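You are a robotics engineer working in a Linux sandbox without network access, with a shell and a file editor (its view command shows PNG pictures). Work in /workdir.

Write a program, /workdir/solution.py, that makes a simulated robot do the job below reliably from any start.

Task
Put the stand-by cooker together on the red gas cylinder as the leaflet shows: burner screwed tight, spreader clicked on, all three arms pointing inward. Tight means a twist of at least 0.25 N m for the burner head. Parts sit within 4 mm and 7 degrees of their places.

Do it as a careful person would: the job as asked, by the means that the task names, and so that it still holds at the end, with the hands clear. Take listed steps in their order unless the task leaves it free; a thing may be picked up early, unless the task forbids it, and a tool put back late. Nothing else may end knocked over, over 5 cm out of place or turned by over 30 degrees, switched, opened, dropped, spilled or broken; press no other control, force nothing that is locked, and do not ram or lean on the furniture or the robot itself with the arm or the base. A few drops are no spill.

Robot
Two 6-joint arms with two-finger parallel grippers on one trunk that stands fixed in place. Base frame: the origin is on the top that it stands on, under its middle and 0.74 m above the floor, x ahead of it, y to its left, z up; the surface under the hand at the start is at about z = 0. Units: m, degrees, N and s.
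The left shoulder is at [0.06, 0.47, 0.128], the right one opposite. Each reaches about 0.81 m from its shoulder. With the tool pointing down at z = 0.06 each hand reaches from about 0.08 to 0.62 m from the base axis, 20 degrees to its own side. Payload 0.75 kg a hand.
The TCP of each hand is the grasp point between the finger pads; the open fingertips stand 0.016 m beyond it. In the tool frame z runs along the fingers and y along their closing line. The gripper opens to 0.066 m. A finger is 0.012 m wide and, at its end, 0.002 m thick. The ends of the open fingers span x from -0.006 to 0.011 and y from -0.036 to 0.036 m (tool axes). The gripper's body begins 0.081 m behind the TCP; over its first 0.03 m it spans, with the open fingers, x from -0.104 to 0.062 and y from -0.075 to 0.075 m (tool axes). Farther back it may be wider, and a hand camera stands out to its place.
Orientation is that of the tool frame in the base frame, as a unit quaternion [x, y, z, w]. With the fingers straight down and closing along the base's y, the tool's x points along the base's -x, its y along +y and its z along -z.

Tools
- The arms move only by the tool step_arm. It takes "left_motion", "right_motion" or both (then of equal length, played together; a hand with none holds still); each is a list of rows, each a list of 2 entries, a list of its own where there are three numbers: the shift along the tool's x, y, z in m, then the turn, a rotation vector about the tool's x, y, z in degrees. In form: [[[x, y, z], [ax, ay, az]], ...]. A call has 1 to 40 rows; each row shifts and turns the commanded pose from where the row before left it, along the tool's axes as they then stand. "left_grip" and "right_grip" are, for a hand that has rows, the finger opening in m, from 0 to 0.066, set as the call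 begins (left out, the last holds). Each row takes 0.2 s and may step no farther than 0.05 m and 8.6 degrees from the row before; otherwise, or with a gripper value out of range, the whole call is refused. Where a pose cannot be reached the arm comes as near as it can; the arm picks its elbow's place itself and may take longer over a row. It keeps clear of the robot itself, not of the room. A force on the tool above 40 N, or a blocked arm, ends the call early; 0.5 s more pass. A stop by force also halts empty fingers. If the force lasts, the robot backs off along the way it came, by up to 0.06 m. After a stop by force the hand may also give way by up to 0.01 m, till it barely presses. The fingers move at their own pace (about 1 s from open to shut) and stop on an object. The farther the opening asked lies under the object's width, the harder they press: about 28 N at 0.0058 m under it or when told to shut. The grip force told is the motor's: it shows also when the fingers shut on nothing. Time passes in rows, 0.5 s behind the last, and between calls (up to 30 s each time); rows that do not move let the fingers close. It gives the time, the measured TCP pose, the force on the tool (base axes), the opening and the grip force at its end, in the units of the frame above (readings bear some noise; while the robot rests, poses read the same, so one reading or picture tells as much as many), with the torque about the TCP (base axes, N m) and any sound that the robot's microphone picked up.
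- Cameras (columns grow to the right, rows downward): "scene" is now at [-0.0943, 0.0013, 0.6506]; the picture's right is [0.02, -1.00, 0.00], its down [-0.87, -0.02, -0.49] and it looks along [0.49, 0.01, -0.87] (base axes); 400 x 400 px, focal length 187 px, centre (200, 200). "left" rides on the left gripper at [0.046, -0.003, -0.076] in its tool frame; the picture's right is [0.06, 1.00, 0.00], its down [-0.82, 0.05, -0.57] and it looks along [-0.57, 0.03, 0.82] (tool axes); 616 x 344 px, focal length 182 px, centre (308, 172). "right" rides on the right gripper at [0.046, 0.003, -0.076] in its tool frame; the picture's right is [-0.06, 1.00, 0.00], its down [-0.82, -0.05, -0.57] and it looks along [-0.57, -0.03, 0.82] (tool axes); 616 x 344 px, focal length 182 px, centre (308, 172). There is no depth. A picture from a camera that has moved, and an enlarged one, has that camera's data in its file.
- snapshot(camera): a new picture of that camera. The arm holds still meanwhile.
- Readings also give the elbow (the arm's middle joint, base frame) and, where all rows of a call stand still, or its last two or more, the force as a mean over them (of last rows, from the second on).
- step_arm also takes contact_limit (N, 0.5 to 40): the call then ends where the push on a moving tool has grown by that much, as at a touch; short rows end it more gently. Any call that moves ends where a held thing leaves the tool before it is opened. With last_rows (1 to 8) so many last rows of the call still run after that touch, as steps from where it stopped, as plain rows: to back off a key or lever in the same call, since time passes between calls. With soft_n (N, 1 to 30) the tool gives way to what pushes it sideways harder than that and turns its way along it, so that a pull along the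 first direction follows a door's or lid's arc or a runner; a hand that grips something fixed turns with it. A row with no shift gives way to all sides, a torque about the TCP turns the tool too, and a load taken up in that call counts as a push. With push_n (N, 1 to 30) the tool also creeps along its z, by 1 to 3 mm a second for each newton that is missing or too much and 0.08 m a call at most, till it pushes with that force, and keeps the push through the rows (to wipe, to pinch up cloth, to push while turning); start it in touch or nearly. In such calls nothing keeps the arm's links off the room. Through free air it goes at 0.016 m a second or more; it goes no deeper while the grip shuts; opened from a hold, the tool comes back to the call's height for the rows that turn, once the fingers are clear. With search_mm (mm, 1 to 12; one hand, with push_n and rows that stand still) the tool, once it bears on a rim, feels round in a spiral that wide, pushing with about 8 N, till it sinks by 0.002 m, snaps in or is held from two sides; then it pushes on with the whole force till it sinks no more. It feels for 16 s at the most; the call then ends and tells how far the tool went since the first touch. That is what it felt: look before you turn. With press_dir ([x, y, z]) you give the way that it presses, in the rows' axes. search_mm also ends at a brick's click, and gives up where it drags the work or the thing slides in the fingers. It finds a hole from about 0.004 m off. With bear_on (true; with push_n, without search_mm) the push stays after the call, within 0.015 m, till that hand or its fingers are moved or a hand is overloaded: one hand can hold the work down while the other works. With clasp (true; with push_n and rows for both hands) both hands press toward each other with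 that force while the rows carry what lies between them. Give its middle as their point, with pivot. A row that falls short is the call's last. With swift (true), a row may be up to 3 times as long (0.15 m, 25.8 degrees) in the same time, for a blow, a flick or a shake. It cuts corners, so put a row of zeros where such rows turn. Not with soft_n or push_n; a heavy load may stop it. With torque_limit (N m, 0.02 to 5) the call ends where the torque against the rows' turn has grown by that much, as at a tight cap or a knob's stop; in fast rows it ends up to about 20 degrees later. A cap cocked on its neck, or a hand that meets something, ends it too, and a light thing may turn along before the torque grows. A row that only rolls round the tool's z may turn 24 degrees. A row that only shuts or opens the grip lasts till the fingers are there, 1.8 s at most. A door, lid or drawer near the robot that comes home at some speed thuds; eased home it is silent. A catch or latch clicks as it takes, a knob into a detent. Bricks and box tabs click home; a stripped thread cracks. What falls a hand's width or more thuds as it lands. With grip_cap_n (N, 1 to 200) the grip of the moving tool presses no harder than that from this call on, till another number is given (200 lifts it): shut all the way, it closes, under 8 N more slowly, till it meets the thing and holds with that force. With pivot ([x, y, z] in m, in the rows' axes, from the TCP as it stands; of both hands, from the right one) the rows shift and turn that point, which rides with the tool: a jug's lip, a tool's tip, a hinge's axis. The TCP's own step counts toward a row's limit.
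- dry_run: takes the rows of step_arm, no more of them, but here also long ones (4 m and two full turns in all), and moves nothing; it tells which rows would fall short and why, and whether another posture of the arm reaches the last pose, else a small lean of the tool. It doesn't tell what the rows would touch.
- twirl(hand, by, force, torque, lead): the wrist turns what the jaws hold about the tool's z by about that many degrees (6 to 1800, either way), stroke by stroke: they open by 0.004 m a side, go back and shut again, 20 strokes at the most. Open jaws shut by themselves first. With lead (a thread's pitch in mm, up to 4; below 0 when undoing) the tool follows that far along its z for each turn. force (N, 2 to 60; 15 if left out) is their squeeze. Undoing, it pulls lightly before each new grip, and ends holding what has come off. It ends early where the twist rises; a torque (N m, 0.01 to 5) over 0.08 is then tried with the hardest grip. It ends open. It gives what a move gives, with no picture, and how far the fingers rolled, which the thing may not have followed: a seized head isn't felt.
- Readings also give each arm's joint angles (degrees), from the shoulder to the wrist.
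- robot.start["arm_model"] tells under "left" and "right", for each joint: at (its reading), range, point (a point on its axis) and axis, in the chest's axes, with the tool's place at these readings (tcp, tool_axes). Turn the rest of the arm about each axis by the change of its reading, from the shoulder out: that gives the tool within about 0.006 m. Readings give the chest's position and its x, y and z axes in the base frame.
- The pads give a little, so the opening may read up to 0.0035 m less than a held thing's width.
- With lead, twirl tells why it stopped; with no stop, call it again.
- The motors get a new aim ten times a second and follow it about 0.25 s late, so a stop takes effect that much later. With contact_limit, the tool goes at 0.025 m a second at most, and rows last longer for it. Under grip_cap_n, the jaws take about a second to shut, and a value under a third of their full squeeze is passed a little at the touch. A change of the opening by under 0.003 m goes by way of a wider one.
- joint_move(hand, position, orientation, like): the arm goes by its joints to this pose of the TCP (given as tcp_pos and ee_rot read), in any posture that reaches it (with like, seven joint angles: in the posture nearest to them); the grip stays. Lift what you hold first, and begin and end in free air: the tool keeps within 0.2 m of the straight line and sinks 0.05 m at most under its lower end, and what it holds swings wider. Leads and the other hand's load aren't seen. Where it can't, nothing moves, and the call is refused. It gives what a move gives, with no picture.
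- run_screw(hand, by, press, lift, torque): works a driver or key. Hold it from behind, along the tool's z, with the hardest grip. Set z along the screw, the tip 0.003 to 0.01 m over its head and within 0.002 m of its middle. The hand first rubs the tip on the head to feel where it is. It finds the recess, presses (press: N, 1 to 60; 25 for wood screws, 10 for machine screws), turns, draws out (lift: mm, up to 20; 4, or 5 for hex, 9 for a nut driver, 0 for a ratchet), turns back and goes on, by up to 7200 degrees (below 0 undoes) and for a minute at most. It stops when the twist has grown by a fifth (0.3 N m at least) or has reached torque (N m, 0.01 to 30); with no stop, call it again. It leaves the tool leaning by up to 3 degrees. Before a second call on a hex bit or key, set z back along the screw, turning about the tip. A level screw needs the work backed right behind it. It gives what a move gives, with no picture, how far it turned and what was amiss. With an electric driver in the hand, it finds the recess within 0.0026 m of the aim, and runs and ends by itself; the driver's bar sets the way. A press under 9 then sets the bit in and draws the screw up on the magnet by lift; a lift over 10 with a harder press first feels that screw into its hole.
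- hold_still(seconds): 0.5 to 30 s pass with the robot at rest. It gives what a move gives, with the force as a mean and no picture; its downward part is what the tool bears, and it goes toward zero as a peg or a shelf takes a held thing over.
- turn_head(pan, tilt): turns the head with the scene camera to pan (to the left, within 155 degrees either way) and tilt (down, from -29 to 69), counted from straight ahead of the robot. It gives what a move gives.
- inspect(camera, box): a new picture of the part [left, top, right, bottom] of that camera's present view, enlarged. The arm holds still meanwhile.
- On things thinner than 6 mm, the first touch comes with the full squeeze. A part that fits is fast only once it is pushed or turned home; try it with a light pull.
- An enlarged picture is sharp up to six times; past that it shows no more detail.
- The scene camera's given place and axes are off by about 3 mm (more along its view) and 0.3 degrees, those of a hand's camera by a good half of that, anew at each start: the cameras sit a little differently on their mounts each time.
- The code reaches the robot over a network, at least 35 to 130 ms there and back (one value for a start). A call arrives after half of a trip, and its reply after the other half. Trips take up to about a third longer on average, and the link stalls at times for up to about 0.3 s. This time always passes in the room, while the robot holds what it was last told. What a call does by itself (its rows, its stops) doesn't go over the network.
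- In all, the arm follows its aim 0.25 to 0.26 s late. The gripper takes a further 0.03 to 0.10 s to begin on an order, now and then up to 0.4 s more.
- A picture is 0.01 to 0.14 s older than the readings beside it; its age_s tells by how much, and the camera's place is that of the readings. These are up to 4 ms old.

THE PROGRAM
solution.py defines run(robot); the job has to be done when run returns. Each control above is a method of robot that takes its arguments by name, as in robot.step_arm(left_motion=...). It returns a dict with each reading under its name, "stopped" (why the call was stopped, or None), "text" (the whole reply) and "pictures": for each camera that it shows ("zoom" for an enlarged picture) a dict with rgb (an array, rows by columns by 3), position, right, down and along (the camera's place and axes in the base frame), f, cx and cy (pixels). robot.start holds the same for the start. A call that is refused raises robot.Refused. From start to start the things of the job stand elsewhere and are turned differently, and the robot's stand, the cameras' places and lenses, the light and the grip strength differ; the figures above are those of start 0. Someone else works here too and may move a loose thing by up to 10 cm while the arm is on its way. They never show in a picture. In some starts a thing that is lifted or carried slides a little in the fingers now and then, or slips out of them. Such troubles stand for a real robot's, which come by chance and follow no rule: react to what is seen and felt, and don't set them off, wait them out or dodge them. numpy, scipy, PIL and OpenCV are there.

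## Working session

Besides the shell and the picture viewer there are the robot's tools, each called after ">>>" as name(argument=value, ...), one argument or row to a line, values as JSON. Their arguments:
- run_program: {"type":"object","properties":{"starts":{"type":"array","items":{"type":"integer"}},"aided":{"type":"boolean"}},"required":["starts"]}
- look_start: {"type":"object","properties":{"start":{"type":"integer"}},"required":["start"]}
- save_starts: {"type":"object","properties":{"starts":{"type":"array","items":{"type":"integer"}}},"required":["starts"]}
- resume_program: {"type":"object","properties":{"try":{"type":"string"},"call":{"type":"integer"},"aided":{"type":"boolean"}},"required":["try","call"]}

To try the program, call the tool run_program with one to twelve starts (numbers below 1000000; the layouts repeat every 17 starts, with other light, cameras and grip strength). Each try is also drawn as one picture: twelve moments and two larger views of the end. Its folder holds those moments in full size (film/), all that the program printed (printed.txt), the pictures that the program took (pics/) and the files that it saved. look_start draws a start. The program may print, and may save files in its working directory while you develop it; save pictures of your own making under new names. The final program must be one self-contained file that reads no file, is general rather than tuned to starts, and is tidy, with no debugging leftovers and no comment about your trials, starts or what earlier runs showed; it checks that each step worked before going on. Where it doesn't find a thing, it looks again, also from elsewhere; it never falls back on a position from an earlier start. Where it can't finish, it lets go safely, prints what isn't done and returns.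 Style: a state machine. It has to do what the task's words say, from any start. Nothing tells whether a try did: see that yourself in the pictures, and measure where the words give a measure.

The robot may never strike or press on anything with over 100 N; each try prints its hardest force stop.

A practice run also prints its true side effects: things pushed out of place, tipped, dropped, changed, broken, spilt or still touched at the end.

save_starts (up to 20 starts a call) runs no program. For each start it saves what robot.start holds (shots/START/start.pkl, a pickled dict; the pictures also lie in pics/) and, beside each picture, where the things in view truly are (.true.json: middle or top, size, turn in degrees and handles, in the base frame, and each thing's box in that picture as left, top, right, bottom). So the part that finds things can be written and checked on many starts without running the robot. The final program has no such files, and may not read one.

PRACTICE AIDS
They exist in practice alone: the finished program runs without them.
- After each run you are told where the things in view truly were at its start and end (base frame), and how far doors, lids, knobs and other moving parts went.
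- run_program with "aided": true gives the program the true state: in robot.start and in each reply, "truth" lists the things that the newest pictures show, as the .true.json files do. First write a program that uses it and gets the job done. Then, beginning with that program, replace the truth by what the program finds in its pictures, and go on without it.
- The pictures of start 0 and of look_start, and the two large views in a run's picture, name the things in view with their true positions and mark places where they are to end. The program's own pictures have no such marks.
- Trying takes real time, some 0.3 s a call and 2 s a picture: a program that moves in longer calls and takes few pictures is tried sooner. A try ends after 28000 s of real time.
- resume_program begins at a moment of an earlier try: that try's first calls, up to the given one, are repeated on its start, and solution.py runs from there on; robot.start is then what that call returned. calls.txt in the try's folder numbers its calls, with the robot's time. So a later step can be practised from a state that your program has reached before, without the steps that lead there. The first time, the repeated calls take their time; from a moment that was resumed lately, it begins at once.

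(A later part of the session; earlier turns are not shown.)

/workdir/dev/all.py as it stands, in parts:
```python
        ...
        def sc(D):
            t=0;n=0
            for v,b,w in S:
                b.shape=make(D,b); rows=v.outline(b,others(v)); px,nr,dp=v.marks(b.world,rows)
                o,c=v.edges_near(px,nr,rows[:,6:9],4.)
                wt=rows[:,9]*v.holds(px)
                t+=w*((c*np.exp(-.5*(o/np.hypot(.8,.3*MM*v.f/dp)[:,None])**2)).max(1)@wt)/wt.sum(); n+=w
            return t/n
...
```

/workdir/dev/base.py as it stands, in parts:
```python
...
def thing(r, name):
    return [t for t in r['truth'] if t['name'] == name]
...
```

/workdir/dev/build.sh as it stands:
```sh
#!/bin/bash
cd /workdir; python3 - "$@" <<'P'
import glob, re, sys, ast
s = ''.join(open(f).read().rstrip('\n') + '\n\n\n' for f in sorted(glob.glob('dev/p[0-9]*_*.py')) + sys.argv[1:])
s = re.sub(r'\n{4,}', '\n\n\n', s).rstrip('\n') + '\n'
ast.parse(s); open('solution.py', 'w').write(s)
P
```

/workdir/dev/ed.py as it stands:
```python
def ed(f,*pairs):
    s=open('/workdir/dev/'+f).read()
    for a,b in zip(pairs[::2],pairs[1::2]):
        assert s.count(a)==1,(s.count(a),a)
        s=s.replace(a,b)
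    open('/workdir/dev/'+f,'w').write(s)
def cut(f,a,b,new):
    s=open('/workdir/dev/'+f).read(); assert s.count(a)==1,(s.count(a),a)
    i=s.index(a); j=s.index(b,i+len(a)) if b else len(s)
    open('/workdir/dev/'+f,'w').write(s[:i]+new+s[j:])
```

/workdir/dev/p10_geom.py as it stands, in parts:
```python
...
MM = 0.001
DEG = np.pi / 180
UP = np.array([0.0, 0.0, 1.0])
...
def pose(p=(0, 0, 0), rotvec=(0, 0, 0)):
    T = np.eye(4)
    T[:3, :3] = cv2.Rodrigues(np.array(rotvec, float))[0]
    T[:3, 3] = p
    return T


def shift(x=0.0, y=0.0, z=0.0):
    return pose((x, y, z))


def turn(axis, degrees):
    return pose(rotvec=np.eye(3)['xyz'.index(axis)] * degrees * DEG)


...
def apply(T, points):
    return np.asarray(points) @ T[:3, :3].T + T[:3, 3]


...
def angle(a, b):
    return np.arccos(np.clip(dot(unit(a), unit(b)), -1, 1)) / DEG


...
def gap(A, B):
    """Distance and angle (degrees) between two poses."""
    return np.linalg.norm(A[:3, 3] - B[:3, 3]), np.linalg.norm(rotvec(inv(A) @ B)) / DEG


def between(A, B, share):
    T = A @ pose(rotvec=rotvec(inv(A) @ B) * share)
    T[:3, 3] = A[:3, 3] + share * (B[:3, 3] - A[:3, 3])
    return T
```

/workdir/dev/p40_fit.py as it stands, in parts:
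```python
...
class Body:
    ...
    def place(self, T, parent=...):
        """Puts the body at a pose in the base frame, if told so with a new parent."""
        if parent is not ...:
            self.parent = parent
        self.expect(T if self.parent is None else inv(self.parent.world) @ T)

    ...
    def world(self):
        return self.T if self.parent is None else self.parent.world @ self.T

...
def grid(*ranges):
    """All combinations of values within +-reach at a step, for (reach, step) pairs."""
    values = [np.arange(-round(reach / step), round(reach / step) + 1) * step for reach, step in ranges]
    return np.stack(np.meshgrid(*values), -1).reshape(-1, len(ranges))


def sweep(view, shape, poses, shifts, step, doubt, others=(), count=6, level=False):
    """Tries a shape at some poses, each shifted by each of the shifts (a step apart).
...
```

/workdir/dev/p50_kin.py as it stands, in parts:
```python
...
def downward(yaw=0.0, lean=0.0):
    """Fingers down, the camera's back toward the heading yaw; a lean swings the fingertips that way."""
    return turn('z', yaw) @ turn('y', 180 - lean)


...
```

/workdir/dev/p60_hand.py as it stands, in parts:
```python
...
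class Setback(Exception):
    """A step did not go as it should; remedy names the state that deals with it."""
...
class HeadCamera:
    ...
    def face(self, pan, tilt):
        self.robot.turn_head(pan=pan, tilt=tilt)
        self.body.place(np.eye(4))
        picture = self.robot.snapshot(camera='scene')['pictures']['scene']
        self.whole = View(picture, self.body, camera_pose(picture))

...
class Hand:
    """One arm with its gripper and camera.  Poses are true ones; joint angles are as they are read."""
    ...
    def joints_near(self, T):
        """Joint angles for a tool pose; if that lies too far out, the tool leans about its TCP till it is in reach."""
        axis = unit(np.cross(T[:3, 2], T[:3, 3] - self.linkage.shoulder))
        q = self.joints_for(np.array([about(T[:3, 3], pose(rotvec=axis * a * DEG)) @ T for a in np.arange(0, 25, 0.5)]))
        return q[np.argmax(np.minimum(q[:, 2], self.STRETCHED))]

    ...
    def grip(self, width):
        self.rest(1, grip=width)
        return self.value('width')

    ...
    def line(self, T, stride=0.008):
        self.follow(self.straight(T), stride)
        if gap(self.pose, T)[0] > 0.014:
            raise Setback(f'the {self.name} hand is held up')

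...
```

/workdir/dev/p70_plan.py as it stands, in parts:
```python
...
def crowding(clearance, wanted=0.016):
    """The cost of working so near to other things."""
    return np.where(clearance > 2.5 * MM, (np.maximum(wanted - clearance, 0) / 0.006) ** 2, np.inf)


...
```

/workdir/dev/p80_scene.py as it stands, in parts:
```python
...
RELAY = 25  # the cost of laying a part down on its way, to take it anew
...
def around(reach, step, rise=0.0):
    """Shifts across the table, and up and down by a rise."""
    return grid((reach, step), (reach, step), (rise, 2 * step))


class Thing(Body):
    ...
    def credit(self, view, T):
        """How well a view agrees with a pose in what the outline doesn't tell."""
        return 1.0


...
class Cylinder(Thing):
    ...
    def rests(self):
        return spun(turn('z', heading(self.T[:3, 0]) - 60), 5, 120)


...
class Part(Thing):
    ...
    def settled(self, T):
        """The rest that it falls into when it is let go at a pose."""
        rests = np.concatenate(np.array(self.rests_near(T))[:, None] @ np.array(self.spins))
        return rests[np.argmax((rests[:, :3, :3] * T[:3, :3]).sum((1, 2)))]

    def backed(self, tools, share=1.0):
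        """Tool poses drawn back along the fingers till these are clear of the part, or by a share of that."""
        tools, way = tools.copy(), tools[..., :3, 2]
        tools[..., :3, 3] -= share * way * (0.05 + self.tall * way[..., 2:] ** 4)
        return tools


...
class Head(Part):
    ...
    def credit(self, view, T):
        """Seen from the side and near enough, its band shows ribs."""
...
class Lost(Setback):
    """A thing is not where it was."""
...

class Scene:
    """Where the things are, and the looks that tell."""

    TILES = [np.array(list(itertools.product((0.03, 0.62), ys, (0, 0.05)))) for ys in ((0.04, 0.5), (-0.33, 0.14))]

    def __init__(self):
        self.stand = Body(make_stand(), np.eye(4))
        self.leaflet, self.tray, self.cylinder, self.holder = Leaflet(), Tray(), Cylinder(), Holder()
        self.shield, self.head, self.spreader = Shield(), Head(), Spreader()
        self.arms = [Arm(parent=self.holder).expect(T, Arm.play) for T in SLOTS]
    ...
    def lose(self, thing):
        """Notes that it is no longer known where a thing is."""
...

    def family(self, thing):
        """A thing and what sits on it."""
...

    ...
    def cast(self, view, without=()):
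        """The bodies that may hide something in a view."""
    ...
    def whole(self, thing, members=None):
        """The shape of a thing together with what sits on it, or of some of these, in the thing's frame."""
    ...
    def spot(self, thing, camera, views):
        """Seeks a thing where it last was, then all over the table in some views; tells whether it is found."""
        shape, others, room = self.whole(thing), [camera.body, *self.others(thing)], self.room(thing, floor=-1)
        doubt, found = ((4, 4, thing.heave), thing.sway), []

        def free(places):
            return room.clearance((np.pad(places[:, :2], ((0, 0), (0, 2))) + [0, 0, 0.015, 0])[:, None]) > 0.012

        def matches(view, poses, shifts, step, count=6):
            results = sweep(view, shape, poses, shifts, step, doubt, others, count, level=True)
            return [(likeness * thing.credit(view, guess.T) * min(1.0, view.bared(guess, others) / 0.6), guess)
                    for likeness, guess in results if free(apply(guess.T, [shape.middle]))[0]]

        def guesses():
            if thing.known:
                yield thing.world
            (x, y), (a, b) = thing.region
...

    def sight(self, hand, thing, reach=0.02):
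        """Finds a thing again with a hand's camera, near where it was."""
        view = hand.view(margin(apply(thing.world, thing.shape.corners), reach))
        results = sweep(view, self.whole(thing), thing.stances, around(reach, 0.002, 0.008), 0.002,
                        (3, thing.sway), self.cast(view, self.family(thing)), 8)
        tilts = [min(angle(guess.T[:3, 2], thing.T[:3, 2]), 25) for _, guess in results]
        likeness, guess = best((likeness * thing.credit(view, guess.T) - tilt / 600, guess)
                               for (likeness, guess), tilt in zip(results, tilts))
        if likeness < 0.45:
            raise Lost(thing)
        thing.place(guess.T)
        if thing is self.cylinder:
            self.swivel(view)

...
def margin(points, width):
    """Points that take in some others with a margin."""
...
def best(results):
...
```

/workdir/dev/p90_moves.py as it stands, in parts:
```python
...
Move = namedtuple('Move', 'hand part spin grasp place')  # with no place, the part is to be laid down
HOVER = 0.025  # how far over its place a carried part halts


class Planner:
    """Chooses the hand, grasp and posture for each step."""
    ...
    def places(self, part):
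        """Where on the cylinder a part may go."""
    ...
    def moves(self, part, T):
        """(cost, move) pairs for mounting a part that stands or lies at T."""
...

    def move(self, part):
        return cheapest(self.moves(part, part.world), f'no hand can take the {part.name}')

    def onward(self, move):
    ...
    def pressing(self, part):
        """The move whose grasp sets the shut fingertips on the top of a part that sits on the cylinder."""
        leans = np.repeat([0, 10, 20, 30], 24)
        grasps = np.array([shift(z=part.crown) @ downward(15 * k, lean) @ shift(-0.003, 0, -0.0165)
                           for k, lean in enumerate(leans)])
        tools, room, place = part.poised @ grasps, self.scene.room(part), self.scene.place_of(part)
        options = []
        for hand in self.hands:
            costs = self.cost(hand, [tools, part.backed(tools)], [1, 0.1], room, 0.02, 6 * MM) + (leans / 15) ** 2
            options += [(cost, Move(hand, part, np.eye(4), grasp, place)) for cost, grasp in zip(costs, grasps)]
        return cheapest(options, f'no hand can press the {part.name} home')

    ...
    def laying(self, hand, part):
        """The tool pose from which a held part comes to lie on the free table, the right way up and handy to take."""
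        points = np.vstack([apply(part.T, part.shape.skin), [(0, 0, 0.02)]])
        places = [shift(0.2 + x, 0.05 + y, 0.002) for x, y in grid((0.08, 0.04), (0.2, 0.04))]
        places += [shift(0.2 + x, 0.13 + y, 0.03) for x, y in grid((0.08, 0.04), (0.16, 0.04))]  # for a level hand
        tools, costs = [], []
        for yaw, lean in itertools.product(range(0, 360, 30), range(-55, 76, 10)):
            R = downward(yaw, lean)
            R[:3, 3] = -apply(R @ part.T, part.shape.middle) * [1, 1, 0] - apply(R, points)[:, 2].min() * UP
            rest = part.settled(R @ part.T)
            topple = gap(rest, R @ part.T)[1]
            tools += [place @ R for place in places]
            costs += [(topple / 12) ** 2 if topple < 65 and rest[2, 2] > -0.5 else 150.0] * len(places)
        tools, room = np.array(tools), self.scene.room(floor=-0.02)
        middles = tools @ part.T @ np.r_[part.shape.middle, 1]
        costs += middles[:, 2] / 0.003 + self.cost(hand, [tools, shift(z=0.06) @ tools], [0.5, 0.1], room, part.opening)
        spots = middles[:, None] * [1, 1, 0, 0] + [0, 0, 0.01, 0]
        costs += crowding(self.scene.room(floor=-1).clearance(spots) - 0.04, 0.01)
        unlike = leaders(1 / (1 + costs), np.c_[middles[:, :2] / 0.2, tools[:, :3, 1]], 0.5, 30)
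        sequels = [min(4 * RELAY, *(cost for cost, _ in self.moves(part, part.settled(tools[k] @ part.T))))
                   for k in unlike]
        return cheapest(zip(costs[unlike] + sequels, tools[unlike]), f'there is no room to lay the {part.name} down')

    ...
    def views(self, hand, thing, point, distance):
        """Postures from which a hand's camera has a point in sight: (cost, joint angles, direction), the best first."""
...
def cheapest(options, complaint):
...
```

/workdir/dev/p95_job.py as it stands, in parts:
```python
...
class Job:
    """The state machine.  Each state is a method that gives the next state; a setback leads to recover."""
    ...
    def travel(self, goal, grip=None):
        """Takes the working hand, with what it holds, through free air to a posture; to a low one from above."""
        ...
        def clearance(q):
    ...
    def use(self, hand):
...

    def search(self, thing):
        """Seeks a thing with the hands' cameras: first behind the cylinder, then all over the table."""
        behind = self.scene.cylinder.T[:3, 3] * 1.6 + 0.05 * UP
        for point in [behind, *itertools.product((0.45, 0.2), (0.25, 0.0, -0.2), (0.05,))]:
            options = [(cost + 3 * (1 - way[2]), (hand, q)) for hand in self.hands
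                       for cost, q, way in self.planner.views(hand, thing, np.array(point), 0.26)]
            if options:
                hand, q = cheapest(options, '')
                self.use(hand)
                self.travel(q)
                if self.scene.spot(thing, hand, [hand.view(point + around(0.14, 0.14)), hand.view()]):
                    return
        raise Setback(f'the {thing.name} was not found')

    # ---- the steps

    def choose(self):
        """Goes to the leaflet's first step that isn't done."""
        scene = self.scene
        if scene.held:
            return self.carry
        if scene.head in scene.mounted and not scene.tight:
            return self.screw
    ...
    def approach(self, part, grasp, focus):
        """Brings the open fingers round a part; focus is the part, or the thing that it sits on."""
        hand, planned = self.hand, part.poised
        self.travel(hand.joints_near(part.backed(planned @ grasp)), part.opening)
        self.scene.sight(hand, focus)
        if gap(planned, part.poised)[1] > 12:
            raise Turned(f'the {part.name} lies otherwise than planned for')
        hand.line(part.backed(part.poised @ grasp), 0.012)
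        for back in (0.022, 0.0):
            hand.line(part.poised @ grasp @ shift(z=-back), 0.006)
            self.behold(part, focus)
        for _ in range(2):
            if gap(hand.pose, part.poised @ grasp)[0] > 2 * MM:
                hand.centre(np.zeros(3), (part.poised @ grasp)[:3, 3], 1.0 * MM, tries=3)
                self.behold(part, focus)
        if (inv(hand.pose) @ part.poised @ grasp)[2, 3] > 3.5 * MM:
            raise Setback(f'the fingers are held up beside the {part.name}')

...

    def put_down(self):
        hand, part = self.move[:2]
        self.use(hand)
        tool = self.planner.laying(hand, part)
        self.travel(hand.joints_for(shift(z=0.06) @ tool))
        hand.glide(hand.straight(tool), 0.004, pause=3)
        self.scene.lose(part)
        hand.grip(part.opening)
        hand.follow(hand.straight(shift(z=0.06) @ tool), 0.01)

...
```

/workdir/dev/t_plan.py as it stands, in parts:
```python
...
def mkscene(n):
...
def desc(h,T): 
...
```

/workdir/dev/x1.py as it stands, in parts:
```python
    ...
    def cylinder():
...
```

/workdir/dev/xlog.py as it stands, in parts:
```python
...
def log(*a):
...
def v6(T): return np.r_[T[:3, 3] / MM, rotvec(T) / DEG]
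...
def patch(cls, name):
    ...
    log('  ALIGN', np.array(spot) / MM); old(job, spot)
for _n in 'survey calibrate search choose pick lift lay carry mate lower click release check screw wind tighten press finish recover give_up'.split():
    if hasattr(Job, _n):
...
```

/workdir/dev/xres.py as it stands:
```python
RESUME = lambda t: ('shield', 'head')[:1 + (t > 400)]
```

```bash
cd /workdir/dev; cat > e6.py <<'E'
from ed import *
cut('p80_scene.py', "    def sight(self, hand, thing, reach=0.02):", "        if likeness < 0.45:", '''    def sight(self, hand, thing):
        """Finds a thing again with a hand's camera, near where it was; a loose part is also sought farther off."""
        shape, found = self.whole(thing), []
        for farther, handicap in [(0.0, 0.0), (0.04, 0.1)][:1 + (thing in self.parts)]:
            view = hand.view(margin(apply(thing.world, thing.shape.corners), 0.02 + farther))
            for offset in around(farther, 0.04):
                for likeness, guess in sweep(view, shape, thing.stances, offset + around(0.02, 0.002, 0.008), 0.002,
                                             (3, thing.sway), self.cast(view, self.family(thing)), 8):
                    tilt = min(angle(guess.T[:3, 2], thing.T[:3, 2]), 25)
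                    found.append((likeness * thing.credit(view, guess.T) - tilt / 600 - handicap, guess))
            if best(found)[0] > thing.sure + thing.lead:
                break
        likeness, guess = best(found)
''')
ed('p80_scene.py', '''        doubt, found = ((4, 4, thing.heave), thing.sway), []

        def free(places):
            return room.clearance((np.pad(places[:, :2], ((0, 0), (0, 2))) + [0, 0, 0.015, 0])[:, None]) > 0.012
''', '''        doubt, found = ((4, 4, thing.heave), thing.sway), []
        height = np.clip(apply(thing.rests[0], shape.middle)[2], 0.015, 0.026)

        def free(places):
            return room.clearance((np.pad(places[:, :2], ((0, 0), (0, 2))) + [0, 0, height, 0])[:, None]) > 0.012
''', '''class Scene:
''', '''class Wedged(Setback):
    """A loose part lies where no hand can take it."""

    remedy = 'nudge'

    def __init__(self, part):
        super().__init__(f'no hand can take the {part.name} where it lies')
        self.part = part


class Scene:
''')
ed('p90_moves.py', '''    def move(self, part):
        return cheapest(self.moves(part, part.world), f'no hand can take the {part.name}')
''', '''    def toil(self, part, T):
        """The cost of the best move for a part that stands or lies at T."""
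        return min(cost for cost, _ in self.moves(part, T))

    def move(self, part):
        options = self.moves(part, part.world)
        if part.parent is None and all(np.isinf(cost) for cost, _ in options):
            raise Wedged(part)
        return cheapest(options, f'no hand can take the {part.name}')

    def nudging(self, part):
        """A hand, and the tool poses between which its shut fingertips push a part out to where it can be taken."""
        room, crowded = self.scene.room(part, floor=-0.01), self.scene.room(floor=-0.01)
        skin = apply(part.T, part.shape.skin)
        balls, middle = np.pad(skin, ((0, 0), (0, 1))), skin.mean(0)
        leans = np.repeat([0, 15, 30, 45], 24)
        tips = np.array([downward(15 * k, lean) @ FINGERTIPS for k, lean in enumerate(leans)])
        options = []
        for bearing, length in itertools.product(range(0, 360, 30), (0.04, 0.08)):
            way, aside = turn('z', bearing)[:3, :2].T
            along, across = (skin - middle) @ way, np.abs((skin - middle) @ aside)
            clear = room.clearance(balls + np.linspace(0, length, 6)[:, None, None] * np.r_[way, 0])
            if clear.min() < min(clear[0] - MM, 4 * MM):
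                continue
            touch = middle + way * along[across < across.min() + 0.012].min()
            touch[2] = np.interp(0.2, (0, 1), (skin[:, 2].min() + MM, skin[:, 2].max()))
            ends, pushes = pose(touch + length * way) @ tips, []
            for hand, run_up in itertools.product(self.hands, (0.012, 0.025)):
                starts = pose(touch - run_up * way) @ tips
                costs = self.cost(hand, [starts, part.backed(starts)], [0.3, 0.1], crowded, 0.0, 2 * MM)
                costs += self.cost(hand, [pose(touch + length / 2 * way) @ tips, ends, part.backed(ends)],
                                   [0.1, 0.3, 0.1], room, 0.0) + (leans / 30) ** 2
                pushes.append((costs.min(), (hand, starts[costs.argmin()], ends[costs.argmin()])))
            cost, push = min(pushes, key=lambda option: option[0])
            if np.isfinite(cost):
                astray = np.linalg.norm((middle + length * way)[:2] - FREE_TABLE) / 0.01
                sequel = min(self.toil(part, pose(length * way) @ part.T), 4 * RELAY)
                options.append((cost + astray + crowding(clear[-1] + 0.02, 0.055) + sequel, push))
        return cheapest(options, f'the {part.name} cannot be pushed free')
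''', '''        sequels = [min(4 * RELAY, *(cost for cost, _ in self.moves(part, part.settled(tools[k] @ part.T))))
                   for k in unlike]
''', '''        sequels = [min(self.toil(part, part.settled(tools[k] @ part.T)), 4 * RELAY) for k in unlike]
''', '''        grasps = np.array([shift(z=part.crown) @ downward(15 * k, lean) @ shift(-0.003, 0, -0.0165)
                           for k, lean in enumerate(leans)])
''', '''        grasps = np.array([shift(z=part.crown) @ downward(15 * k, lean) @ FINGERTIPS for k, lean in enumerate(leans)])
''', '''HOVER = 0.025  # how far over its place a carried part halts
''', '''HOVER = 0.025  # how far over its place a carried part halts
FINGERTIPS = shift(-0.003, 0, -0.0165)  # the tool's pose, counted from the end of the shut fingers
FREE_TABLE = np.array([0.2, 0.05])  # the middle of the strip of table right before the robot
''', '''        places = [shift(0.2 + x, 0.05 + y, 0.002) for x, y in grid((0.08, 0.04), (0.2, 0.04))]
        places += [shift(0.2 + x, 0.13 + y, 0.03) for x, y in grid((0.08, 0.04), (0.16, 0.04))]  # for a level hand
''', '''        places = [shift(x, y, 0.002) for x, y in FREE_TABLE + grid((0.08, 0.04), (0.2, 0.04))]
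        places += [shift(x, y + 0.08, 0.03) for x, y in FREE_TABLE + grid((0.08, 0.04), (0.16, 0.04))]  # hand level
''')
cut('p95_job.py', "    def search(self, thing):", "    # ---- the steps", '''    def face(self, thing, point, distance):
        """Takes a hand's camera to where it has a point of a thing in sight; tells whether there is such a place."""
        options = [(cost + 3 * (1 - way[2]), (hand, q)) for hand in self.hands
                   for cost, q, way in self.planner.views(hand, thing, np.array(point), distance)]
        if options:
            hand, q = cheapest(options, '')
            self.use(hand)
            self.travel(q, 0.066)
        return bool(options)

    def search(self, thing):
        """Seeks a thing with the hands' cameras: first behind the cylinder, then all over the table."""
        behind = self.scene.cylinder.T[:3, 3] * 1.6 + 0.05 * UP
        for point in [behind, *itertools.product((0.45, 0.2), (0.25, 0.0, -0.2), (0.05,))]:
            if self.face(thing, point, 0.26):
                if self.scene.spot(thing, self.hand, [self.hand.view(point + around(0.14, 0.14)), self.hand.view()]):
                    return
        raise Setback(f'the {thing.name} was not found')

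''')
ed('p95_job.py', '''        if gap(planned, part.poised)[1] > 12:
''', '''        if np.greater(gap(planned, part.poised), (0.03, 12)).any():
''', '''    def put_down(self):
''', '''    def nudge(self):
        """Looks from close by at a part that no hand can take, and pushes it free with the fingertips."""
        part = self.trouble.part
        if not any(self.face(part, apply(part.T, part.shape.middle), distance) for distance in (0.2, 0.26, 0.32)):
            raise Lost(part)
        self.scene.sight(self.hand, part)
        if np.isfinite(self.planner.toil(part, part.T)):
            return self.choose
        hand, start, end = self.planner.nudging(part)
        self.use(hand)
        hand.grip(0)
        self.travel(hand.joints_near(part.backed(start)))
        self.scene.lose(part)
        for tool, stride in ((start, 0.006), (end, 0.004), (part.backed(between(end, start, 0.2)), 0.008)):
            hand.line(tool, stride)
        return self.survey

    def put_down(self):
''')
E
python3 e6.py; cat > t_nudge.py <<'E'
from t_plan import *
from snap import v6
import io,contextlib
rng=np.random.default_rng(int(sys.argv[1])); kind=sys.argv[3]
def lean(G): return round(angle(G[:3,2],-UP))
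N=W=0
for it in range(int(sys.argv[2])):
    n=rng.integers(17)
    robot=types.SimpleNamespace(start=start(n)); hands=[Hand(robot,h) for h in('left','right')]
    with contextlib.redirect_stdout(io.StringIO()): sc=mkscene(n)
    P=Planner(sc,hands); C=sc.cylinder.T
    for p in (sc.shield,sc.head,sc.spreader)[:{'arm':3,'spr':2,'shield':0}.get(kind,1)]: p.place(C@shift(z=p.seat),sc.cylinder); sc.mounted.append(p)
    part={'arm':sc.arms[1],'spr':sc.spreader,'head':sc.head,'shield':sc.shield}[kind]
    p0=part.world[:3,3]*[1,1,0]; sc.lose(part)
    for rep in range(5):
        part.known=False
        while 1:
            a=rng.uniform(0,6.28); p=p0+rng.uniform(.05,.16 if kind=='arm' else .12)*np.array([np.cos(a),np.sin(a),0])
            T=part.rests[rng.integers(2,32) if kind=='head' else rng.integers(len(part.rests)) if kind=='arm' else 0]; T=pose(p)@T
            if sc.room(floor=-1).clearance(np.pad(apply(T,part.shape.skin),((0,0),(0,1)))[None])[0]>0.001 and p[0]>0.06 and sc.room(floor=-1).clearance(np.array([[[*p[:2],.01,0]]]))[0]>0: break
        part.place(T,None); part.known=True; N+=1
        o=[f'L{n} p{p[:2].round(2)} r{np.linalg.norm(p-C[:3,3]):.2f}']; t0=time.time()
        for step in range(3):
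            try: m=P.move(part); o.append('OK' if m.place is not None else 'RELAY'); break
            except Wedged:
                W+=step==0
                o.append('views%s'%[sum(len(P.views(h,part,apply(part.T,part.shape.middle),d)) for h in hands) for d in (.2,.26,.32)])
                try: h,a,b=P.nudging(part)
                except Setback as e: o.append('FAIL'); break
                d=(b-a)[:3,3]; L=np.linalg.norm(d); d=d/L*(.04 if L<.07 else .08)
                o.append(f'push {h.name[0]} L{lean(a)} {(d/MM)[:2].round()} z{apply(a,[.003,0,.0165])[2]/MM:.0f} {desc(h,a)}'); part.place(pose(d)@part.T)
        if len(o)>2: print(' '.join(o),f'{time.time()-t0:.0f}s',flush=True)
print(kind,'wedged',W,'of',N)
E
(timeout 240 python3 t_nudge.py 1 14 head > /tmp/n1.txt 2>&1 &  timeout 240 python3 t_nudge.py 2 8 spr > /tmp/n2.txt 2>&1; wait); cat /tmp/n1.txt /tmp/n2.txt
```

```text
head wedged 0 of 70
spr wedged 0 of 40
```

```bash
cd /workdir; for r in 401 402 406; do echo $r; awk '/!! choose/{exit} {print}' runs/042_start$r/log.txt | grep "spot\|TRUTH" | tail -9 | cut -c1-170; grep -m2 "^== recover\|^== survey #[1-9]" runs/042_start$r/log.txt;  grep -m1 "!! choose" -B1 runs/042_start$r/log.txt | cut -c1-100; done
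```

```text
401
  spot arm holder True [344.6 -37.8   0.   -0.8  -0.3  99.3]
  spot burner head True [ 443.8  100.6    8.4   79.7   26.5 -123.9]
  spot flame spreader False [0. 0. 0. 0. 0. 0.]
  TRUTH {'name': 'wind shield', 'centre': [0.316, 0.174, 0.175], 'yaw': 169.0, 'tilt': 0}
  TRUTH {'name': 'pot support arm', 'centre': [0.287, -0.024, 0.073], 'yaw': -81.0, 'tilt': 1}
  TRUTH {'name': 'pot support arm', 'centre': [0.341, -0.015, 0.073], 'yaw': -81.0, 'tilt': 1}
  TRUTH {'name': 'pot support arm', 'centre': [0.395, -0.007, 0.073], 'yaw': -81.0, 'tilt': 1}
  TRUTH {'name': 'burner head', 'centre': [0.422, 0.085, 0.022], 'yaw': -29.0, 'tilt': 66}
  TRUTH {'name': 'flame spreader', 'centre': [0.473, 0.206, 0.006], 'yaw': 104.0, 'tilt': 0}
== recover #76 t=196 real=581
== survey #78 t=202 real=589
== choose #89 t=206 real=709
!! choose Setback('no hand can take the burner head')
402
  spot arm holder True [ 310.3 -142.5    0.    -1.    -0.1   88.2]
  spot burner head True [284.2 -57.4  25.  -37.   85.6  36.3]
  spot flame spreader False [0. 0. 0. 0. 0. 0.]
  TRUTH {'name': 'wind shield', 'centre': [0.298, 0.105, 0.175], 'yaw': 19.0, 'tilt': 0}
  TRUTH {'name': 'pot support arm', 'centre': [0.255, -0.118, 0.073], 'yaw': -92.0, 'tilt': 1}
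  TRUTH {'name': 'pot support arm', 'centre': [0.31, -0.119, 0.073], 'yaw': -92.0, 'tilt': 1}
  TRUTH {'name': 'pot support arm', 'centre': [0.365, -0.121, 0.073], 'yaw': -92.0, 'tilt': 1}
  TRUTH {'name': 'burner head', 'centre': [0.308, -0.033, 0.026], 'yaw': -43.0, 'tilt': 90}
  TRUTH {'name': 'flame spreader', 'centre': [0.448, 0.128, 0.006], 'yaw': -14.0, 'tilt': 0}
== recover #92 t=231 real=705
== survey #94 t=235 real=708
== choose #108 t=240 real=904
!! choose Setback('no hand can take the burner head')
406
  TRUTH {'name': 'wind shield', 'centre': [0.225, 0.067, 0.175], 'yaw': 5.0, 'tilt': 0}
  TRUTH {'name': 'pot support arm', 'centre': [0.122, -0.119, 0.073], 'yaw': -89.0, 'tilt': 1}
  TRUTH {'name': 'pot support arm', 'centre': [0.177, -0.118, 0.073], 'yaw': -89.0, 'tilt': 1}
  TRUTH {'name': 'pot support arm', 'centre': [0.22, -0.053, 0.065], 'yaw': -98.0, 'tilt': 22}
  TRUTH {'name': 'burner head', 'centre': [0.226, 0.068, 0.192], 'yaw': 107.0, 'tilt': 0}
  TRUTH {'name': 'flame spreader', 'centre': [0.226, 0.068, 0.223], 'yaw': 63.0, 'tilt': 0}
  spot pot support arm False [187.6   5.3 128.3  -0.3   0.8  58.4]
  spot pot support arm False [187.6   5.3 128.3  -0.3   0.8  58.4]
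  spot pot support arm True [  19.  -180.4    4.     9.1 -104.2   84.8]
== recover #35 t=122 real=381
== survey #37 t=127 real=384
== choose #460 t=978 real=2387
!! choose Setback('no hand can take the pot support arm')
```

```bash
cd /workdir/dev; cat > t_nudge2.py <<'E'
from t_plan import *
from snap import v6
def lean(G): return round(angle(G[:3,2],-UP))
for n,v in ((10,[443.8,100.6,8.4,79.7,26.5,-123.9]),(11,[284.2,-57.4,25,-37,85.6,36.3]),(11,None)):
    robot=types.SimpleNamespace(start=start(n)); hands=[Hand(robot,h) for h in('left','right')]
    sc=mkscene(n); P=Planner(sc,hands); C=sc.cylinder.T
    sc.shield.place(C@shift(z=sc.shield.seat),sc.cylinder); part=sc.head
    part.place(pose(np.array(v[:3])*MM,np.array(v[3:])*DEG) if v else shift(.41,-.152,.026)@turn('z',16)@turn('y',88)@shift(z=-.0315),None); o=[]; t0=time.time()
    for step in range(3):
        try: m=P.move(part); o.append(('OK' if m.place is not None else 'RELAY')+f' {P.toil(part,part.T):.1f} {m.hand.name} L{lean(part.T@m.spin@m.grasp)}'); break
        except Wedged:
            o.append('views%s'%[sum(len(P.views(h,part,apply(part.T,part.shape.middle),d)) for h in hands) for d in (.2,.26,.32)])
            try: h,a,b=P.nudging(part)
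            except Setback as e: o.append('FAIL'); break
            d=(b-a)[:3,3]; L=np.linalg.norm(d); d=d/L*(.04 if L<.07 else .08)
            o.append(f'push {h.name[0]} L{lean(a)} {(d/MM)[:2].round()} z{apply(a,[.003,0,.0165])[2]/MM:.0f} {desc(h,a)}'); part.place(pose(d)@part.T)
    print(' '.join(o),f'{time.time()-t0:.0f}s',flush=True)
E
python3 t_nudge2.py; (timeout 200 python3 t_nudge.py 3 50 head > /tmp/n1.txt 2>&1 &  timeout 200 python3 t_nudge.py 2 30 arm > /tmp/n2.txt 2>&1; wait); cat /tmp/n1.txt /tmp/n2.txt
```

```text
  leaflet True [0.568  0.2022] 4.0
views[4, 21, 20] FAIL 2s
  leaflet True [0.5499 0.0291] -1.0
views[12, 38, 34] FAIL 1s
  leaflet True [0.5499 0.0291] -1.0
OK 4.5 right L30 1s
L4 p[ 0.33 -0.09] r0.12 views[5, 23, 47] FAIL 3s
L11 p[ 0.34 -0.05] r0.16 views[1, 35, 38] push l L15 [35. 20.] z13 e55 r11 p67 OK 2s
L6 p[ 0.24 -0.12] r0.10 views[2, 21, 50] FAIL 1s
L6 p[ 0.38 -0.1 ] r0.11 views[2, 13, 33] FAIL 1s
L2 p[ 0.4  -0.02] r0.14 views[3, 6, 21] push r L30 [ 35. -20.] z8 e61 r32 p67 RELAY 1s
L10 p[ 0.5  -0.05] r0.29 views[3, 15, 26] push r L15 [  0. -80.] z8 e37 r0 p71 RELAY 1s
L10 p[0.47 0.01] r0.22 views[0, 16, 23] push r L30 [40. 69.] z1 e80 r32 p47 RELAY 1s
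L10 p[0.45 0.06] r0.17 views[3, 6, 25] push l L30 [ 20. -35.] z1 e67 r30 p77 OK 1s
L6 p[ 0.36 -0.15] r0.13 views[0, 11, 32] FAIL 1s
L16 p[ 0.23 -0.15] r0.17 views[13, 41, 59] push r L0 [-35.  20.] z1 e119 r0 p50 OK 2s
L5 p[0.43 0.02] r0.13 views[0, 6, 18] FAIL 1s
L5 p[ 0.44 -0.01] r0.15 views[0, 2, 18] push l L30 [ 0. 40.] z1 e32 r30 p81 OK 1s
L10 p[0.49 0.02] r0.23 views[4, 8, 24] push r L15 [ 20. -35.] z1 e37 r-1 p70 RELAY 1s
L3 p[ 0.18 -0.17] r0.24 views[18, 54, 62] push r L0 [-40.  69.] z1 e136 r0 p45 RELAY 2s
L2 p[ 0.44 -0.17] r0.29 views[13, 35, 39] push r L30 [  0. -40.] z8 e87 r35 p57 OK 2s
L11 p[ 0.28 -0.01] r0.12 views[0, 17, 29] FAIL 1s
arm wedged 14 of 150
```

```bash
cd /workdir/dev; grep -n "def downward" -A6 p10_geom.py; cat > e7.py <<'E'
from ed import *
ed('p90_moves.py', '''        leans = np.repeat([0, 15, 30, 45], 24)
        tips = np.array([downward(15 * k, lean) @ FINGERTIPS for k, lean in enumerate(leans)])
''', '''        slants = np.array(list(itertools.product(range(0, 360, 30), (10, 25, 40, 55, 70), range(0, 360, 30))))
        tips = np.array([downward(yaw, lean) @ turn('z', roll) @ FINGERTIPS for yaw, lean, roll in slants])
''', "(leans / 30) ** 2\n                pushes", "(slants[:, 1] / 30) ** 2\n                pushes", "(0.04, 0.08)):", "(0.02, 0.04, 0.08)):")
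for f in ('t_nudge.py','t_nudge2.py'):
    ed(f,"d=d/L*(.04 if L<.07 else .08)","d=d/L*(.02 if L<.048 else .04 if L<.07 else .08)")
E
python3 e7.py; python3 t_nudge2.py;  (timeout 150 python3 t_nudge.py 3 50 head > /tmp/n1.txt 2>&1 &  timeout 150 python3 t_nudge.py 2 30 arm > /tmp/n2.txt 2>&1; wait); cat /tmp/n1.txt; echo; cat /tmp/n2.txt
```

```text
  leaflet True [0.568  0.2022] 4.0
views[4, 21, 20] push l L10 [40. 69.] z12 e48 r7 p88 RELAY 25.3 left L34 11s
  leaflet True [0.5499 0.0291] -1.0
views[12, 38, 34] push r L25 [-10. -17.] z9 e58 r25 p80 OK 10.3 right L36 13s
  leaflet True [0.5499 0.0291] -1.0
OK 4.5 right L30 1s
L4 p[ 0.33 -0.09] r0.12 views[5, 23, 47] push r L25 [40. 69.] z13 e88 r18 p80 OK 43s

L6 p[ 0.24 -0.12] r0.10 views[2, 21, 50] push r L25 [ 17. -10.] z8 e123 r-36 p36 views[0, 21, 49] push r L55 [-80.   0.] z8 e139 r-123 p37 OK 39s
L6 p[ 0.38 -0.1 ] r0.11 views[2, 13, 33] push r L25 [17. 10.] z8 e78 r16 p84 views[2, 21, 28] push r L25 [10. 17.] z8 e70 r15 p89 views[4, 16, 20] push r L25 [ 35. -20.] z8 e67 r24 p80 71s
```

```bash
cd /workdir; sed -i "s/survey calibrate search choose/survey calibrate search nudge choose/" dev/xlog.py; cat > dev/xpat.py <<'E'
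Job.PATIENCE = 5
Job.screw = lambda job: None
@patch(Planner, 'nudging')
def _(old, p, part):
    r = old(p, part); log('  NUDGING', r[0].name, v6(part.T), v6(r[1]), v6(r[2])); return r
E
dev/build.sh dev/xlog.py dev/xres.py dev/xpat.py
```

```text
(no output)
```

>>> resume_program(
  try="042_start401",
  call=78,
)

```text
start 401: the program ran to its end; ended at 418 s after 84 calls; force stops 0; side effects: none; picture: runs/047_start401/film.png
truly, at the start (base frame, m): small gas cylinder middle [0.315, 0.174, 0.089], turned -98.0 degrees; wind shield middle [0.223, 0.402, 0.017], turned -100.0 degrees; pot support arm middle [0.287, -0.024, 0.073], turned -81.0 degrees; pot support arm middle [0.341, -0.015, 0.073], turned -81.0 degrees; pot support arm middle [0.395, -0.007, 0.073], turned -81.0 degrees; burner head middle [0.475, 0.12, 0.032], turned -13.0 degrees; arm holder middle [0.342, -0.02, 0.026], turned -81.0 degrees; burner board middle [0.43, 0.352, 0.011], turned -90.0 degrees; fresh quail egg middle [0.3, -0.155, 0.023], turned 139.0 degrees; fresh quail egg middle [0.25, -0.155, 0.023], turned 127.0 degrees; fresh quail egg middle [0.3, -0.205, 0.023], turned -177.0 degrees; fresh quail egg middle [0.25, -0.205, 0.023], turned 49.0 degrees; pulp egg holder middle [0.275, -0.205, 0.007], turned -90.0 degrees; fresh quail egg middle [0.3, -0.255, 0.023], turned -147.0 degrees; fresh quail egg middle [0.25, -0.255, 0.023], turned 5.0 degrees; napkin middle [0.421, 0.556, 0.017], its own corners [[0.494, 0.646, 0.005], [0.332, 0.653, 0.005], [0.328, 0.458, 0.005], [0.52, 0.459, 0.031]], 43% lying open
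truly, at the end (base frame, m): small gas cylinder middle [0.315, 0.173, 0.089], turned -98.0 degrees; wind shield middle [0.316, 0.174, 0.175], turned 169.0 degrees; pot support arm middle [0.287, -0.024, 0.073], turned -81.0 degrees; pot support arm middle [0.341, -0.015, 0.073], turned -81.0 degrees; pot support arm middle [0.395, -0.007, 0.073], turned -82.0 degrees; burner head middle [0.315, 0.173, 0.199], turned 134.0 degrees; flame spreader middle [0.473, 0.206, 0.006], turned 104.0 degrees; arm holder middle [0.342, -0.02, 0.026], turned -81.0 degrees; burner board middle [0.43, 0.352, 0.011], turned -90.0 degrees; egg rack base middle [0.34, -0.41, 0.016], turned -90.0 degrees; fresh quail egg middle [0.25, -0.255, 0.023], turned 5.0 degrees; fresh quail egg middle [0.3, -0.255, 0.023], turned -147.0 degrees; fresh quail egg middle [0.25, -0.155, 0.023], turned 127.0 degrees; fresh quail egg middle [0.3, -0.155, 0.023], turned 139.0 degrees; fresh quail egg middle [0.25, -0.205, 0.023], turned 49.0 degrees; stand-by cooker leaflet middle [0.649, 0.203, 0.133], turned -88.0 degrees
choose: no hand can take the burner head where it lies
Not done: burner head screwed tight, flame spreader clicked on, arm 1 in its socket, arm 2 in its socket, arm 3 in its socket, last look at the cooker
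```

>>> resume_program(
  try="044_start351",
  call=69,
)

```text
start 351: the program ran to its end; ended at 446 s after 109 calls; force stops 0; side effects: none; picture: runs/048_start351/film.png
truly, at the start (base frame, m): small gas cylinder middle [0.299, 0.106, 0.089], turned -89.0 degrees; wind shield middle [0.187, 0.292, 0.017], turned -147.0 degrees; pot support arm middle [0.255, -0.118, 0.073], turned -92.0 degrees; pot support arm middle [0.31, -0.12, 0.073], turned -92.0 degrees; pot support arm middle [0.365, -0.121, 0.073], turned -92.0 degrees; burner head middle [0.451, -0.051, 0.032], turned 121.0 degrees; flame spreader middle [0.448, 0.128, 0.006], turned -14.0 degrees; arm holder middle [0.31, -0.124, 0.026], turned -92.0 degrees; fresh quail egg middle [0.3, -0.255, 0.023], turned 139.0 degrees; fresh quail egg middle [0.25, -0.255, 0.023], turned 127.0 degrees; fresh quail egg middle [0.3, -0.305, 0.023], turned -177.0 degrees; fresh quail egg middle [0.25, -0.305, 0.023], turned 49.0 degrees; burner board middle [0.43, 0.252, 0.011], turned -90.0 degrees; pulp egg holder middle [0.275, -0.305, 0.007], turned -90.0 degrees; fresh quail egg middle [0.3, -0.355, 0.023], turned -147.0 degrees; fresh quail egg middle [0.25, -0.355, 0.023], turned 5.0 degrees
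truly, at the end (base frame, m): small gas cylinder middle [0.298, 0.106, 0.089], turned -89.0 degrees; wind shield middle [0.299, 0.105, 0.175], turned 7.0 degrees; pot support arm middle [0.255, -0.118, 0.073], turned -92.0 degrees; pot support arm middle [0.31, -0.12, 0.073], turned -92.0 degrees; pot support arm middle [0.365, -0.121, 0.073], turned -92.0 degrees; burner head middle [0.298, 0.106, 0.199], turned -13.0 degrees; arm holder middle [0.31, -0.124, 0.026], turned -92.0 degrees; burner board middle [0.43, 0.252, 0.011], turned -90.0 degrees; napkin middle [0.421, 0.456, 0.017], its own corners [[0.494, 0.546, 0.005], [0.332, 0.553, 0.005], [0.328, 0.358, 0.005], [0.52, 0.359, 0.031]], 43% lying open; fresh quail egg middle [0.25, -0.255, 0.023], turned 127.0 degrees; washing tray middle [0.423, 0.555, 0.02], turned -90.0 degrees; fresh quail egg middle [0.3, -0.255, 0.023], turned 139.0 degrees; stand-by cooker leaflet middle [0.643, 0.026, 0.133], turned -92.0 degrees; tea towel middle [0.424, 0.65, 0.018], its own corners [[0.336, 0.744, 0.041], [0.328, 0.55, 0.006], [0.524, 0.542, 0.005], [0.512, 0.751, 0.007]], 39% lying open; fresh quail egg middle [0.3, -0.305, 0.023], turned -177.0 degrees
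pick: the burner head lies otherwise than planned for
Not done: burner head screwed tight, flame spreader clicked on, arm 1 in its socket, arm 2 in its socket, arm 3 in its socket, last look at the cooker
```

```bash
cd /workdir; for r in 047_start401 048_start351; do grep "^== \|^!!\|sight\|NUDG\|spot burner" runs/$r/log.txt | cut -c1-170; echo; done
```

```text
== survey #2 t=202 real=0
  spot burner head True [ 443.7  100.6    8.6   79.7   26.4 -123.9]
== calibrate #16 t=210 real=52
== choose #33 t=290 real=112
!! choose Wedged('no hand can take the burner head where it lies')
== nudge #33 t=290 real=112
  sight burner head [ 442.8  100.8   10.3   80.3   26.5 -123.6] moved [-0.8  0.2  1.7] v009
  NUDGING left [ 442.8  100.8   10.3   80.3   26.5 -123.6] [ 384.8   57.8   29.3  -85.6 -148.2    7.5] [ 464.5  103.8   29.3  -85.6 -148.2    7.5]
== survey #40 t=340 real=157
  spot burner head True [ 522.   141.4    9.1   82.8   22.5 -125.5]
== calibrate #51 t=345 real=188
== choose #51 t=345 real=188
== pick #51 t=345 real=188 left burner head grasp[ -4.3   0.   49.5   0.  120.    0. ] place[ 0.  0.  0.  0.  0. 10.]
  sight burner head [ 520.9  140.2   11.9   83.7   22.4 -125.2] moved [-1.1 -1.2  2.8] v011
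== lift #59 t=382 real=205
== carry #61 t=385 real=210
  sight cylinder [310.9 172.1   2.2   0.2   0.3  -7.9] moved [-2.5  0.   2.2] v015
== mate #65 t=396 real=224 left burner head grasp[ -4.3   0.   49.5   0.  120.    0. ] place[0. 0. 0. 0. 0. 0.]
== lower #77 t=408 real=238
== release #80 t=411 real=242
== check #82 t=414 real=244
  sight cylinder [312.5 169.6   2.6  -0.3  -0.3  -8.4] moved [ 2. -2. -0.] v021
== choose #84 t=414 real=251

== survey #2 t=204 real=0
  spot burner head True [ 465.1 -141.9   10.6  -93.2    0.4  153.8]
== calibrate #26 t=209 real=92
== choose #43 t=321 real=146
== pick #43 t=321 real=147 right burner head grasp[ -4.3   0.   49.5   0.  120.    0. ] place[ 0.  0.  0.  0.  0. 40.]
  sight burner head [ 380.5 -162.2   26.1  -16.1   87.4   16.6] moved [-84.6 -20.3  15.6] v009
!! pick Turned('the burner head lies otherwise than planned for')
== choose #47 t=345 real=176
== pick #47 t=345 real=176 right burner head grasp[ -4.7   0.   48.7   0.  110.    0. ] place[ 0.  0.  0.  0.  0. 30.]
  sight burner head [ 380.  -163.5   24.2  -16.1   87.3   16.6] moved [-0.4 -1.3 -1.9] v010
== lift #55 t=379 real=197
== carry #57 t=382 real=202
  sight cylinder [302.9 103.7   0.2  -0.1  -0.2   0.7] moved [ 2.1 -6.6  0.2] v014
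== mate #61 t=391 real=212 right burner head grasp[ -4.7   0.   48.7   0.  110.    0. ] place[ 0.  0.  0.  0.  0. 20.]
== lower #102 t=436 real=253
== release #105 t=439 real=257
== check #107 t=443 real=259
  sight cylinder [297.5 104.7   1.5  -0.2   0.3  -0.6] moved [-1.7  0.7 -0.1] v024
== choose #109 t=443 real=265
```

>>> resume_program(
  try="042_start402",
  call=94,
)

```text
start 402: the program ran to its end; ended at 617 s after 127 calls; force stops 0; side effects: none; picture: runs/049_start402/film.png
truly, at the start (base frame, m): small gas cylinder middle [0.299, 0.106, 0.089], turned -89.0 degrees; wind shield middle [0.187, 0.292, 0.017], turned -147.0 degrees; pot support arm middle [0.255, -0.118, 0.073], turned -92.0 degrees; pot support arm middle [0.31, -0.119, 0.073], turned -92.0 degrees; pot support arm middle [0.365, -0.121, 0.073], turned -92.0 degrees; burner head middle [0.451, -0.05, 0.032], turned 121.0 degrees; flame spreader middle [0.448, 0.128, 0.006], turned -14.0 degrees; arm holder middle [0.31, -0.124, 0.026], turned -92.0 degrees; burner board middle [0.43, 0.252, 0.011], turned -90.0 degrees; fresh quail egg middle [0.3, -0.255, 0.023], turned 139.0 degrees; fresh quail egg middle [0.25, -0.255, 0.023], turned 127.0 degrees; fresh quail egg middle [0.3, -0.305, 0.023], turned -177.0 degrees; fresh quail egg middle [0.25, -0.305, 0.023], turned 49.0 degrees; pulp egg holder middle [0.275, -0.305, 0.007], turned -90.0 degrees; fresh quail egg middle [0.3, -0.355, 0.023], turned -147.0 degrees; fresh quail egg middle [0.25, -0.355, 0.023], turned 5.0 degrees
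truly, at the end (base frame, m): small gas cylinder middle [0.299, 0.106, 0.089], turned -89.0 degrees; wind shield middle [0.298, 0.105, 0.175], turned 19.0 degrees; pot support arm middle [0.255, -0.118, 0.073], turned -92.0 degrees; pot support arm middle [0.311, -0.12, 0.074], turned -94.0 degrees; pot support arm middle [0.365, -0.121, 0.073], turned -92.0 degrees; burner head middle [0.299, 0.106, 0.199], turned -138.0 degrees; flame spreader middle [0.448, 0.128, 0.006], turned -14.0 degrees; arm holder middle [0.31, -0.124, 0.026], turned -92.0 degrees; burner board middle [0.43, 0.252, 0.011], turned -90.0 degrees; napkin middle [0.421, 0.456, 0.017], its own corners [[0.494, 0.546, 0.005], [0.331, 0.554, 0.005], [0.328, 0.359, 0.005], [0.52, 0.359, 0.031]], 43% lying open; stand-by cooker leaflet middle [0.643, 0.027, 0.133], turned -92.0 degrees; fresh quail egg middle [0.3, -0.255, 0.023], turned 139.0 degrees; fresh quail egg middle [0.25, -0.255, 0.023], turned 127.0 degrees; washing tray middle [0.423, 0.555, 0.02], turned -90.0 degrees; tea towel middle [0.423, 0.65, 0.018], its own corners [[0.336, 0.744, 0.041], [0.328, 0.55, 0.006], [0.523, 0.542, 0.005], [0.511, 0.751, 0.007]], 39% lying open; fresh quail egg middle [0.3, -0.305, 0.023], turned -177.0 degrees
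choose: no hand can take the burner head where it lies
choose: no hand can take the burner head where it lies
lay: the burner head has to be taken anew
Not done: burner head screwed tight, flame spreader clicked on, arm 1 in its socket, arm 2 in its socket, arm 3 in its socket, last look at the cooker
```

```bash
cd /workdir; r=049_start402; grep "^== \|^!!\|sight\|NUDG\|spot burner" runs/$r/log.txt | cut -c1-170 | head -40; awk '/NUDGING/{n=12} n>0{ if ($0 !~ /J [lr]/) {print; n--} }' runs/$r/log.txt | grep "#" | cut -c1-130; grep TRUTH runs/042_start402/log.txt | sed -n 3p
```

```text
== survey #2 t=235 real=0
  spot burner head True [284.3 -57.6  25.  -37.1  86.   36.1]
== calibrate #17 t=243 real=61
== choose #34 t=336 real=113
!! choose Wedged('no hand can take the burner head where it lies')
== nudge #34 t=336 real=113
  sight burner head [281.  -55.   24.8 -36.4  83.9  36.8] moved [-3.2  2.6 -0.2] v009
  NUDGING right [281.  -55.   24.8 -36.4  83.9  36.8] [ 354.4  -29.4   26.5   87.3 -151.1  -13.2] [ 302.4  -29.4   26.5   87.3 -151.1  -13.2]
== survey #42 t=388 real=151
  spot burner head True [254.8 -37.1  25.  -35.7  85.6  35.2]
== calibrate #53 t=392 real=183
== choose #53 t=392 real=183
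!! choose Wedged('no hand can take the burner head where it lies')
== nudge #53 t=392 real=183
  sight burner head [252.5 -34.8  25.  -35.1  84.   35.7] moved [-2.4  2.3  0. ] v011
  NUDGING right [252.5 -34.8  25.  -35.1  84.   35.7] [318.4   6.1  25.  146.5 -84.6 -61.6] [290.7  -9.9  25.  146.5 -84.6 -61.6]
== survey #60 t=449 real=220
  spot burner head True [229.3 -38.5   9.3 -16.9  64.3  29.5]
== calibrate #73 t=454 real=266
== choose #73 t=454 real=266
== pick #73 t=454 real=266 right burner head grasp[  4.7   0.   45.3   0.  -70.    0. ] placeFalse
  sight burner head [226.1 -36.3   9.8 -17.1  64.   29.7] moved [-3.2  2.2  0.5] v013
== lift #81 t=504 real=279
== carry #83 t=507 real=284
== lay #83 t=507 real=284
!! lay Laid('the burner head has to be taken anew')
== survey #87 t=535 real=313
  spot burner head True [ 142.6 -127.    12.3   31.9   59.7  -51.8]
== calibrate #100 t=540 real=359
== choose #100 t=540 real=359
== pick #100 t=540 real=360 right burner head grasp[ -3.2   0.   50.8   0.  140.    0. ] place[ 0.  0.  0.  0.  0. 70.]
  sight burner head [ 141.  -125.1   10.    32.2   59.8  -51.9] moved [-1.6  2.  -2.3] v018
== lift #108 t=588 real=371
== carry #110 t=591 real=375
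  sight cylinder [297.  102.1   1.3  -0.6  -0.    0.3] moved [-0.  -5.   1.3] v022
== mate #114 t=601 real=387 right burner head grasp[ -3.2   0.   50.8   0.  140.    0. ] place[ 0.  0.  0.  0.  0. 60.]
== lower #120 t=608 real=394
== release #123 t=610 real=398
== check #125 t=614 real=401
  sight cylinder [294.9 102.4   2.   -0.4   0.4   0.3] moved [-1.4  0.4  0.2] v027
      #38 r step1 {'right_grip': 0} t=375 p=[301.6 -36.6 154.3] F=[ 1.5  2.3 -0.8] tw=0.00 r=-11.5 w=0.0  
      #39 r step7  t=377 p=[365.2 -35.   77.7] F=[-4.6 -7.6  0.3] tw=0.04 r=-6.2 w=0.0  
      #40 r step13  t=380 p=[354.6 -29.4  26.2] F=[1.3 0.7 2.4] tw=0.07 r=-6.9 w=0.0  
      #41 r step18  t=385 p=[306.8 -31.4  27.8] F=[ 8.1  8.8 -1.6] tw=0.02 r=-3.0 w=0.0  
      #42 r step11  t=388 p=[320.4 -33.   76.3] F=[ 1.1  2.5 -4.3] tw=-0.01 r=-3.5 w=0.0  
== survey #42 t=388 real=151
      #43 r step21  t=392 p=[ 189.3 -459.5  330.5] F=[3.2 1.2 3.1] tw=-0.07 r=5.4 w=0.0  
      #56 r step1 {'right_grip': 0} t=437 p=[273.2 -16.7 151.5] F=[-1.  -1.3 -3.1] tw=0.03 r=-22.7 w=0.1  
      #57 r step12  t=440 p=[349.2 -12.1  65.2] F=[-0.1 -0.4  1.9] tw=-0.03 r=-74.0 w=0.1  
      #58 r step13  t=443 p=[319.7   6.9  21.3] F=[1.3 0.2 2.3] tw=0.01 r=-75.9 w=0.1  
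      #59 r step13  t=446 p=[291.3  -9.8  21.8] F=[ 9.1  8.6 -3.5] tw=0.00 r=-79.2 w=0.1  
      #60 r step11  t=449 p=[326.8 -23.1  68.4] F=[-1.3 -1.3 -2.6] tw=0.00 r=-77.1 w=0.1  
== survey #60 t=449 real=220
      #61 r step24  t=454 p=[ 189.9 -460.3  329.2] F=[2.7 0.1 2.5] tw=0.03 r=4.4 w=0.1  
  TRUTH {'name': 'pot support arm', 'centre': [0.31, -0.119, 0.073], 'yaw': -92.0, 'tilt': 1}
```

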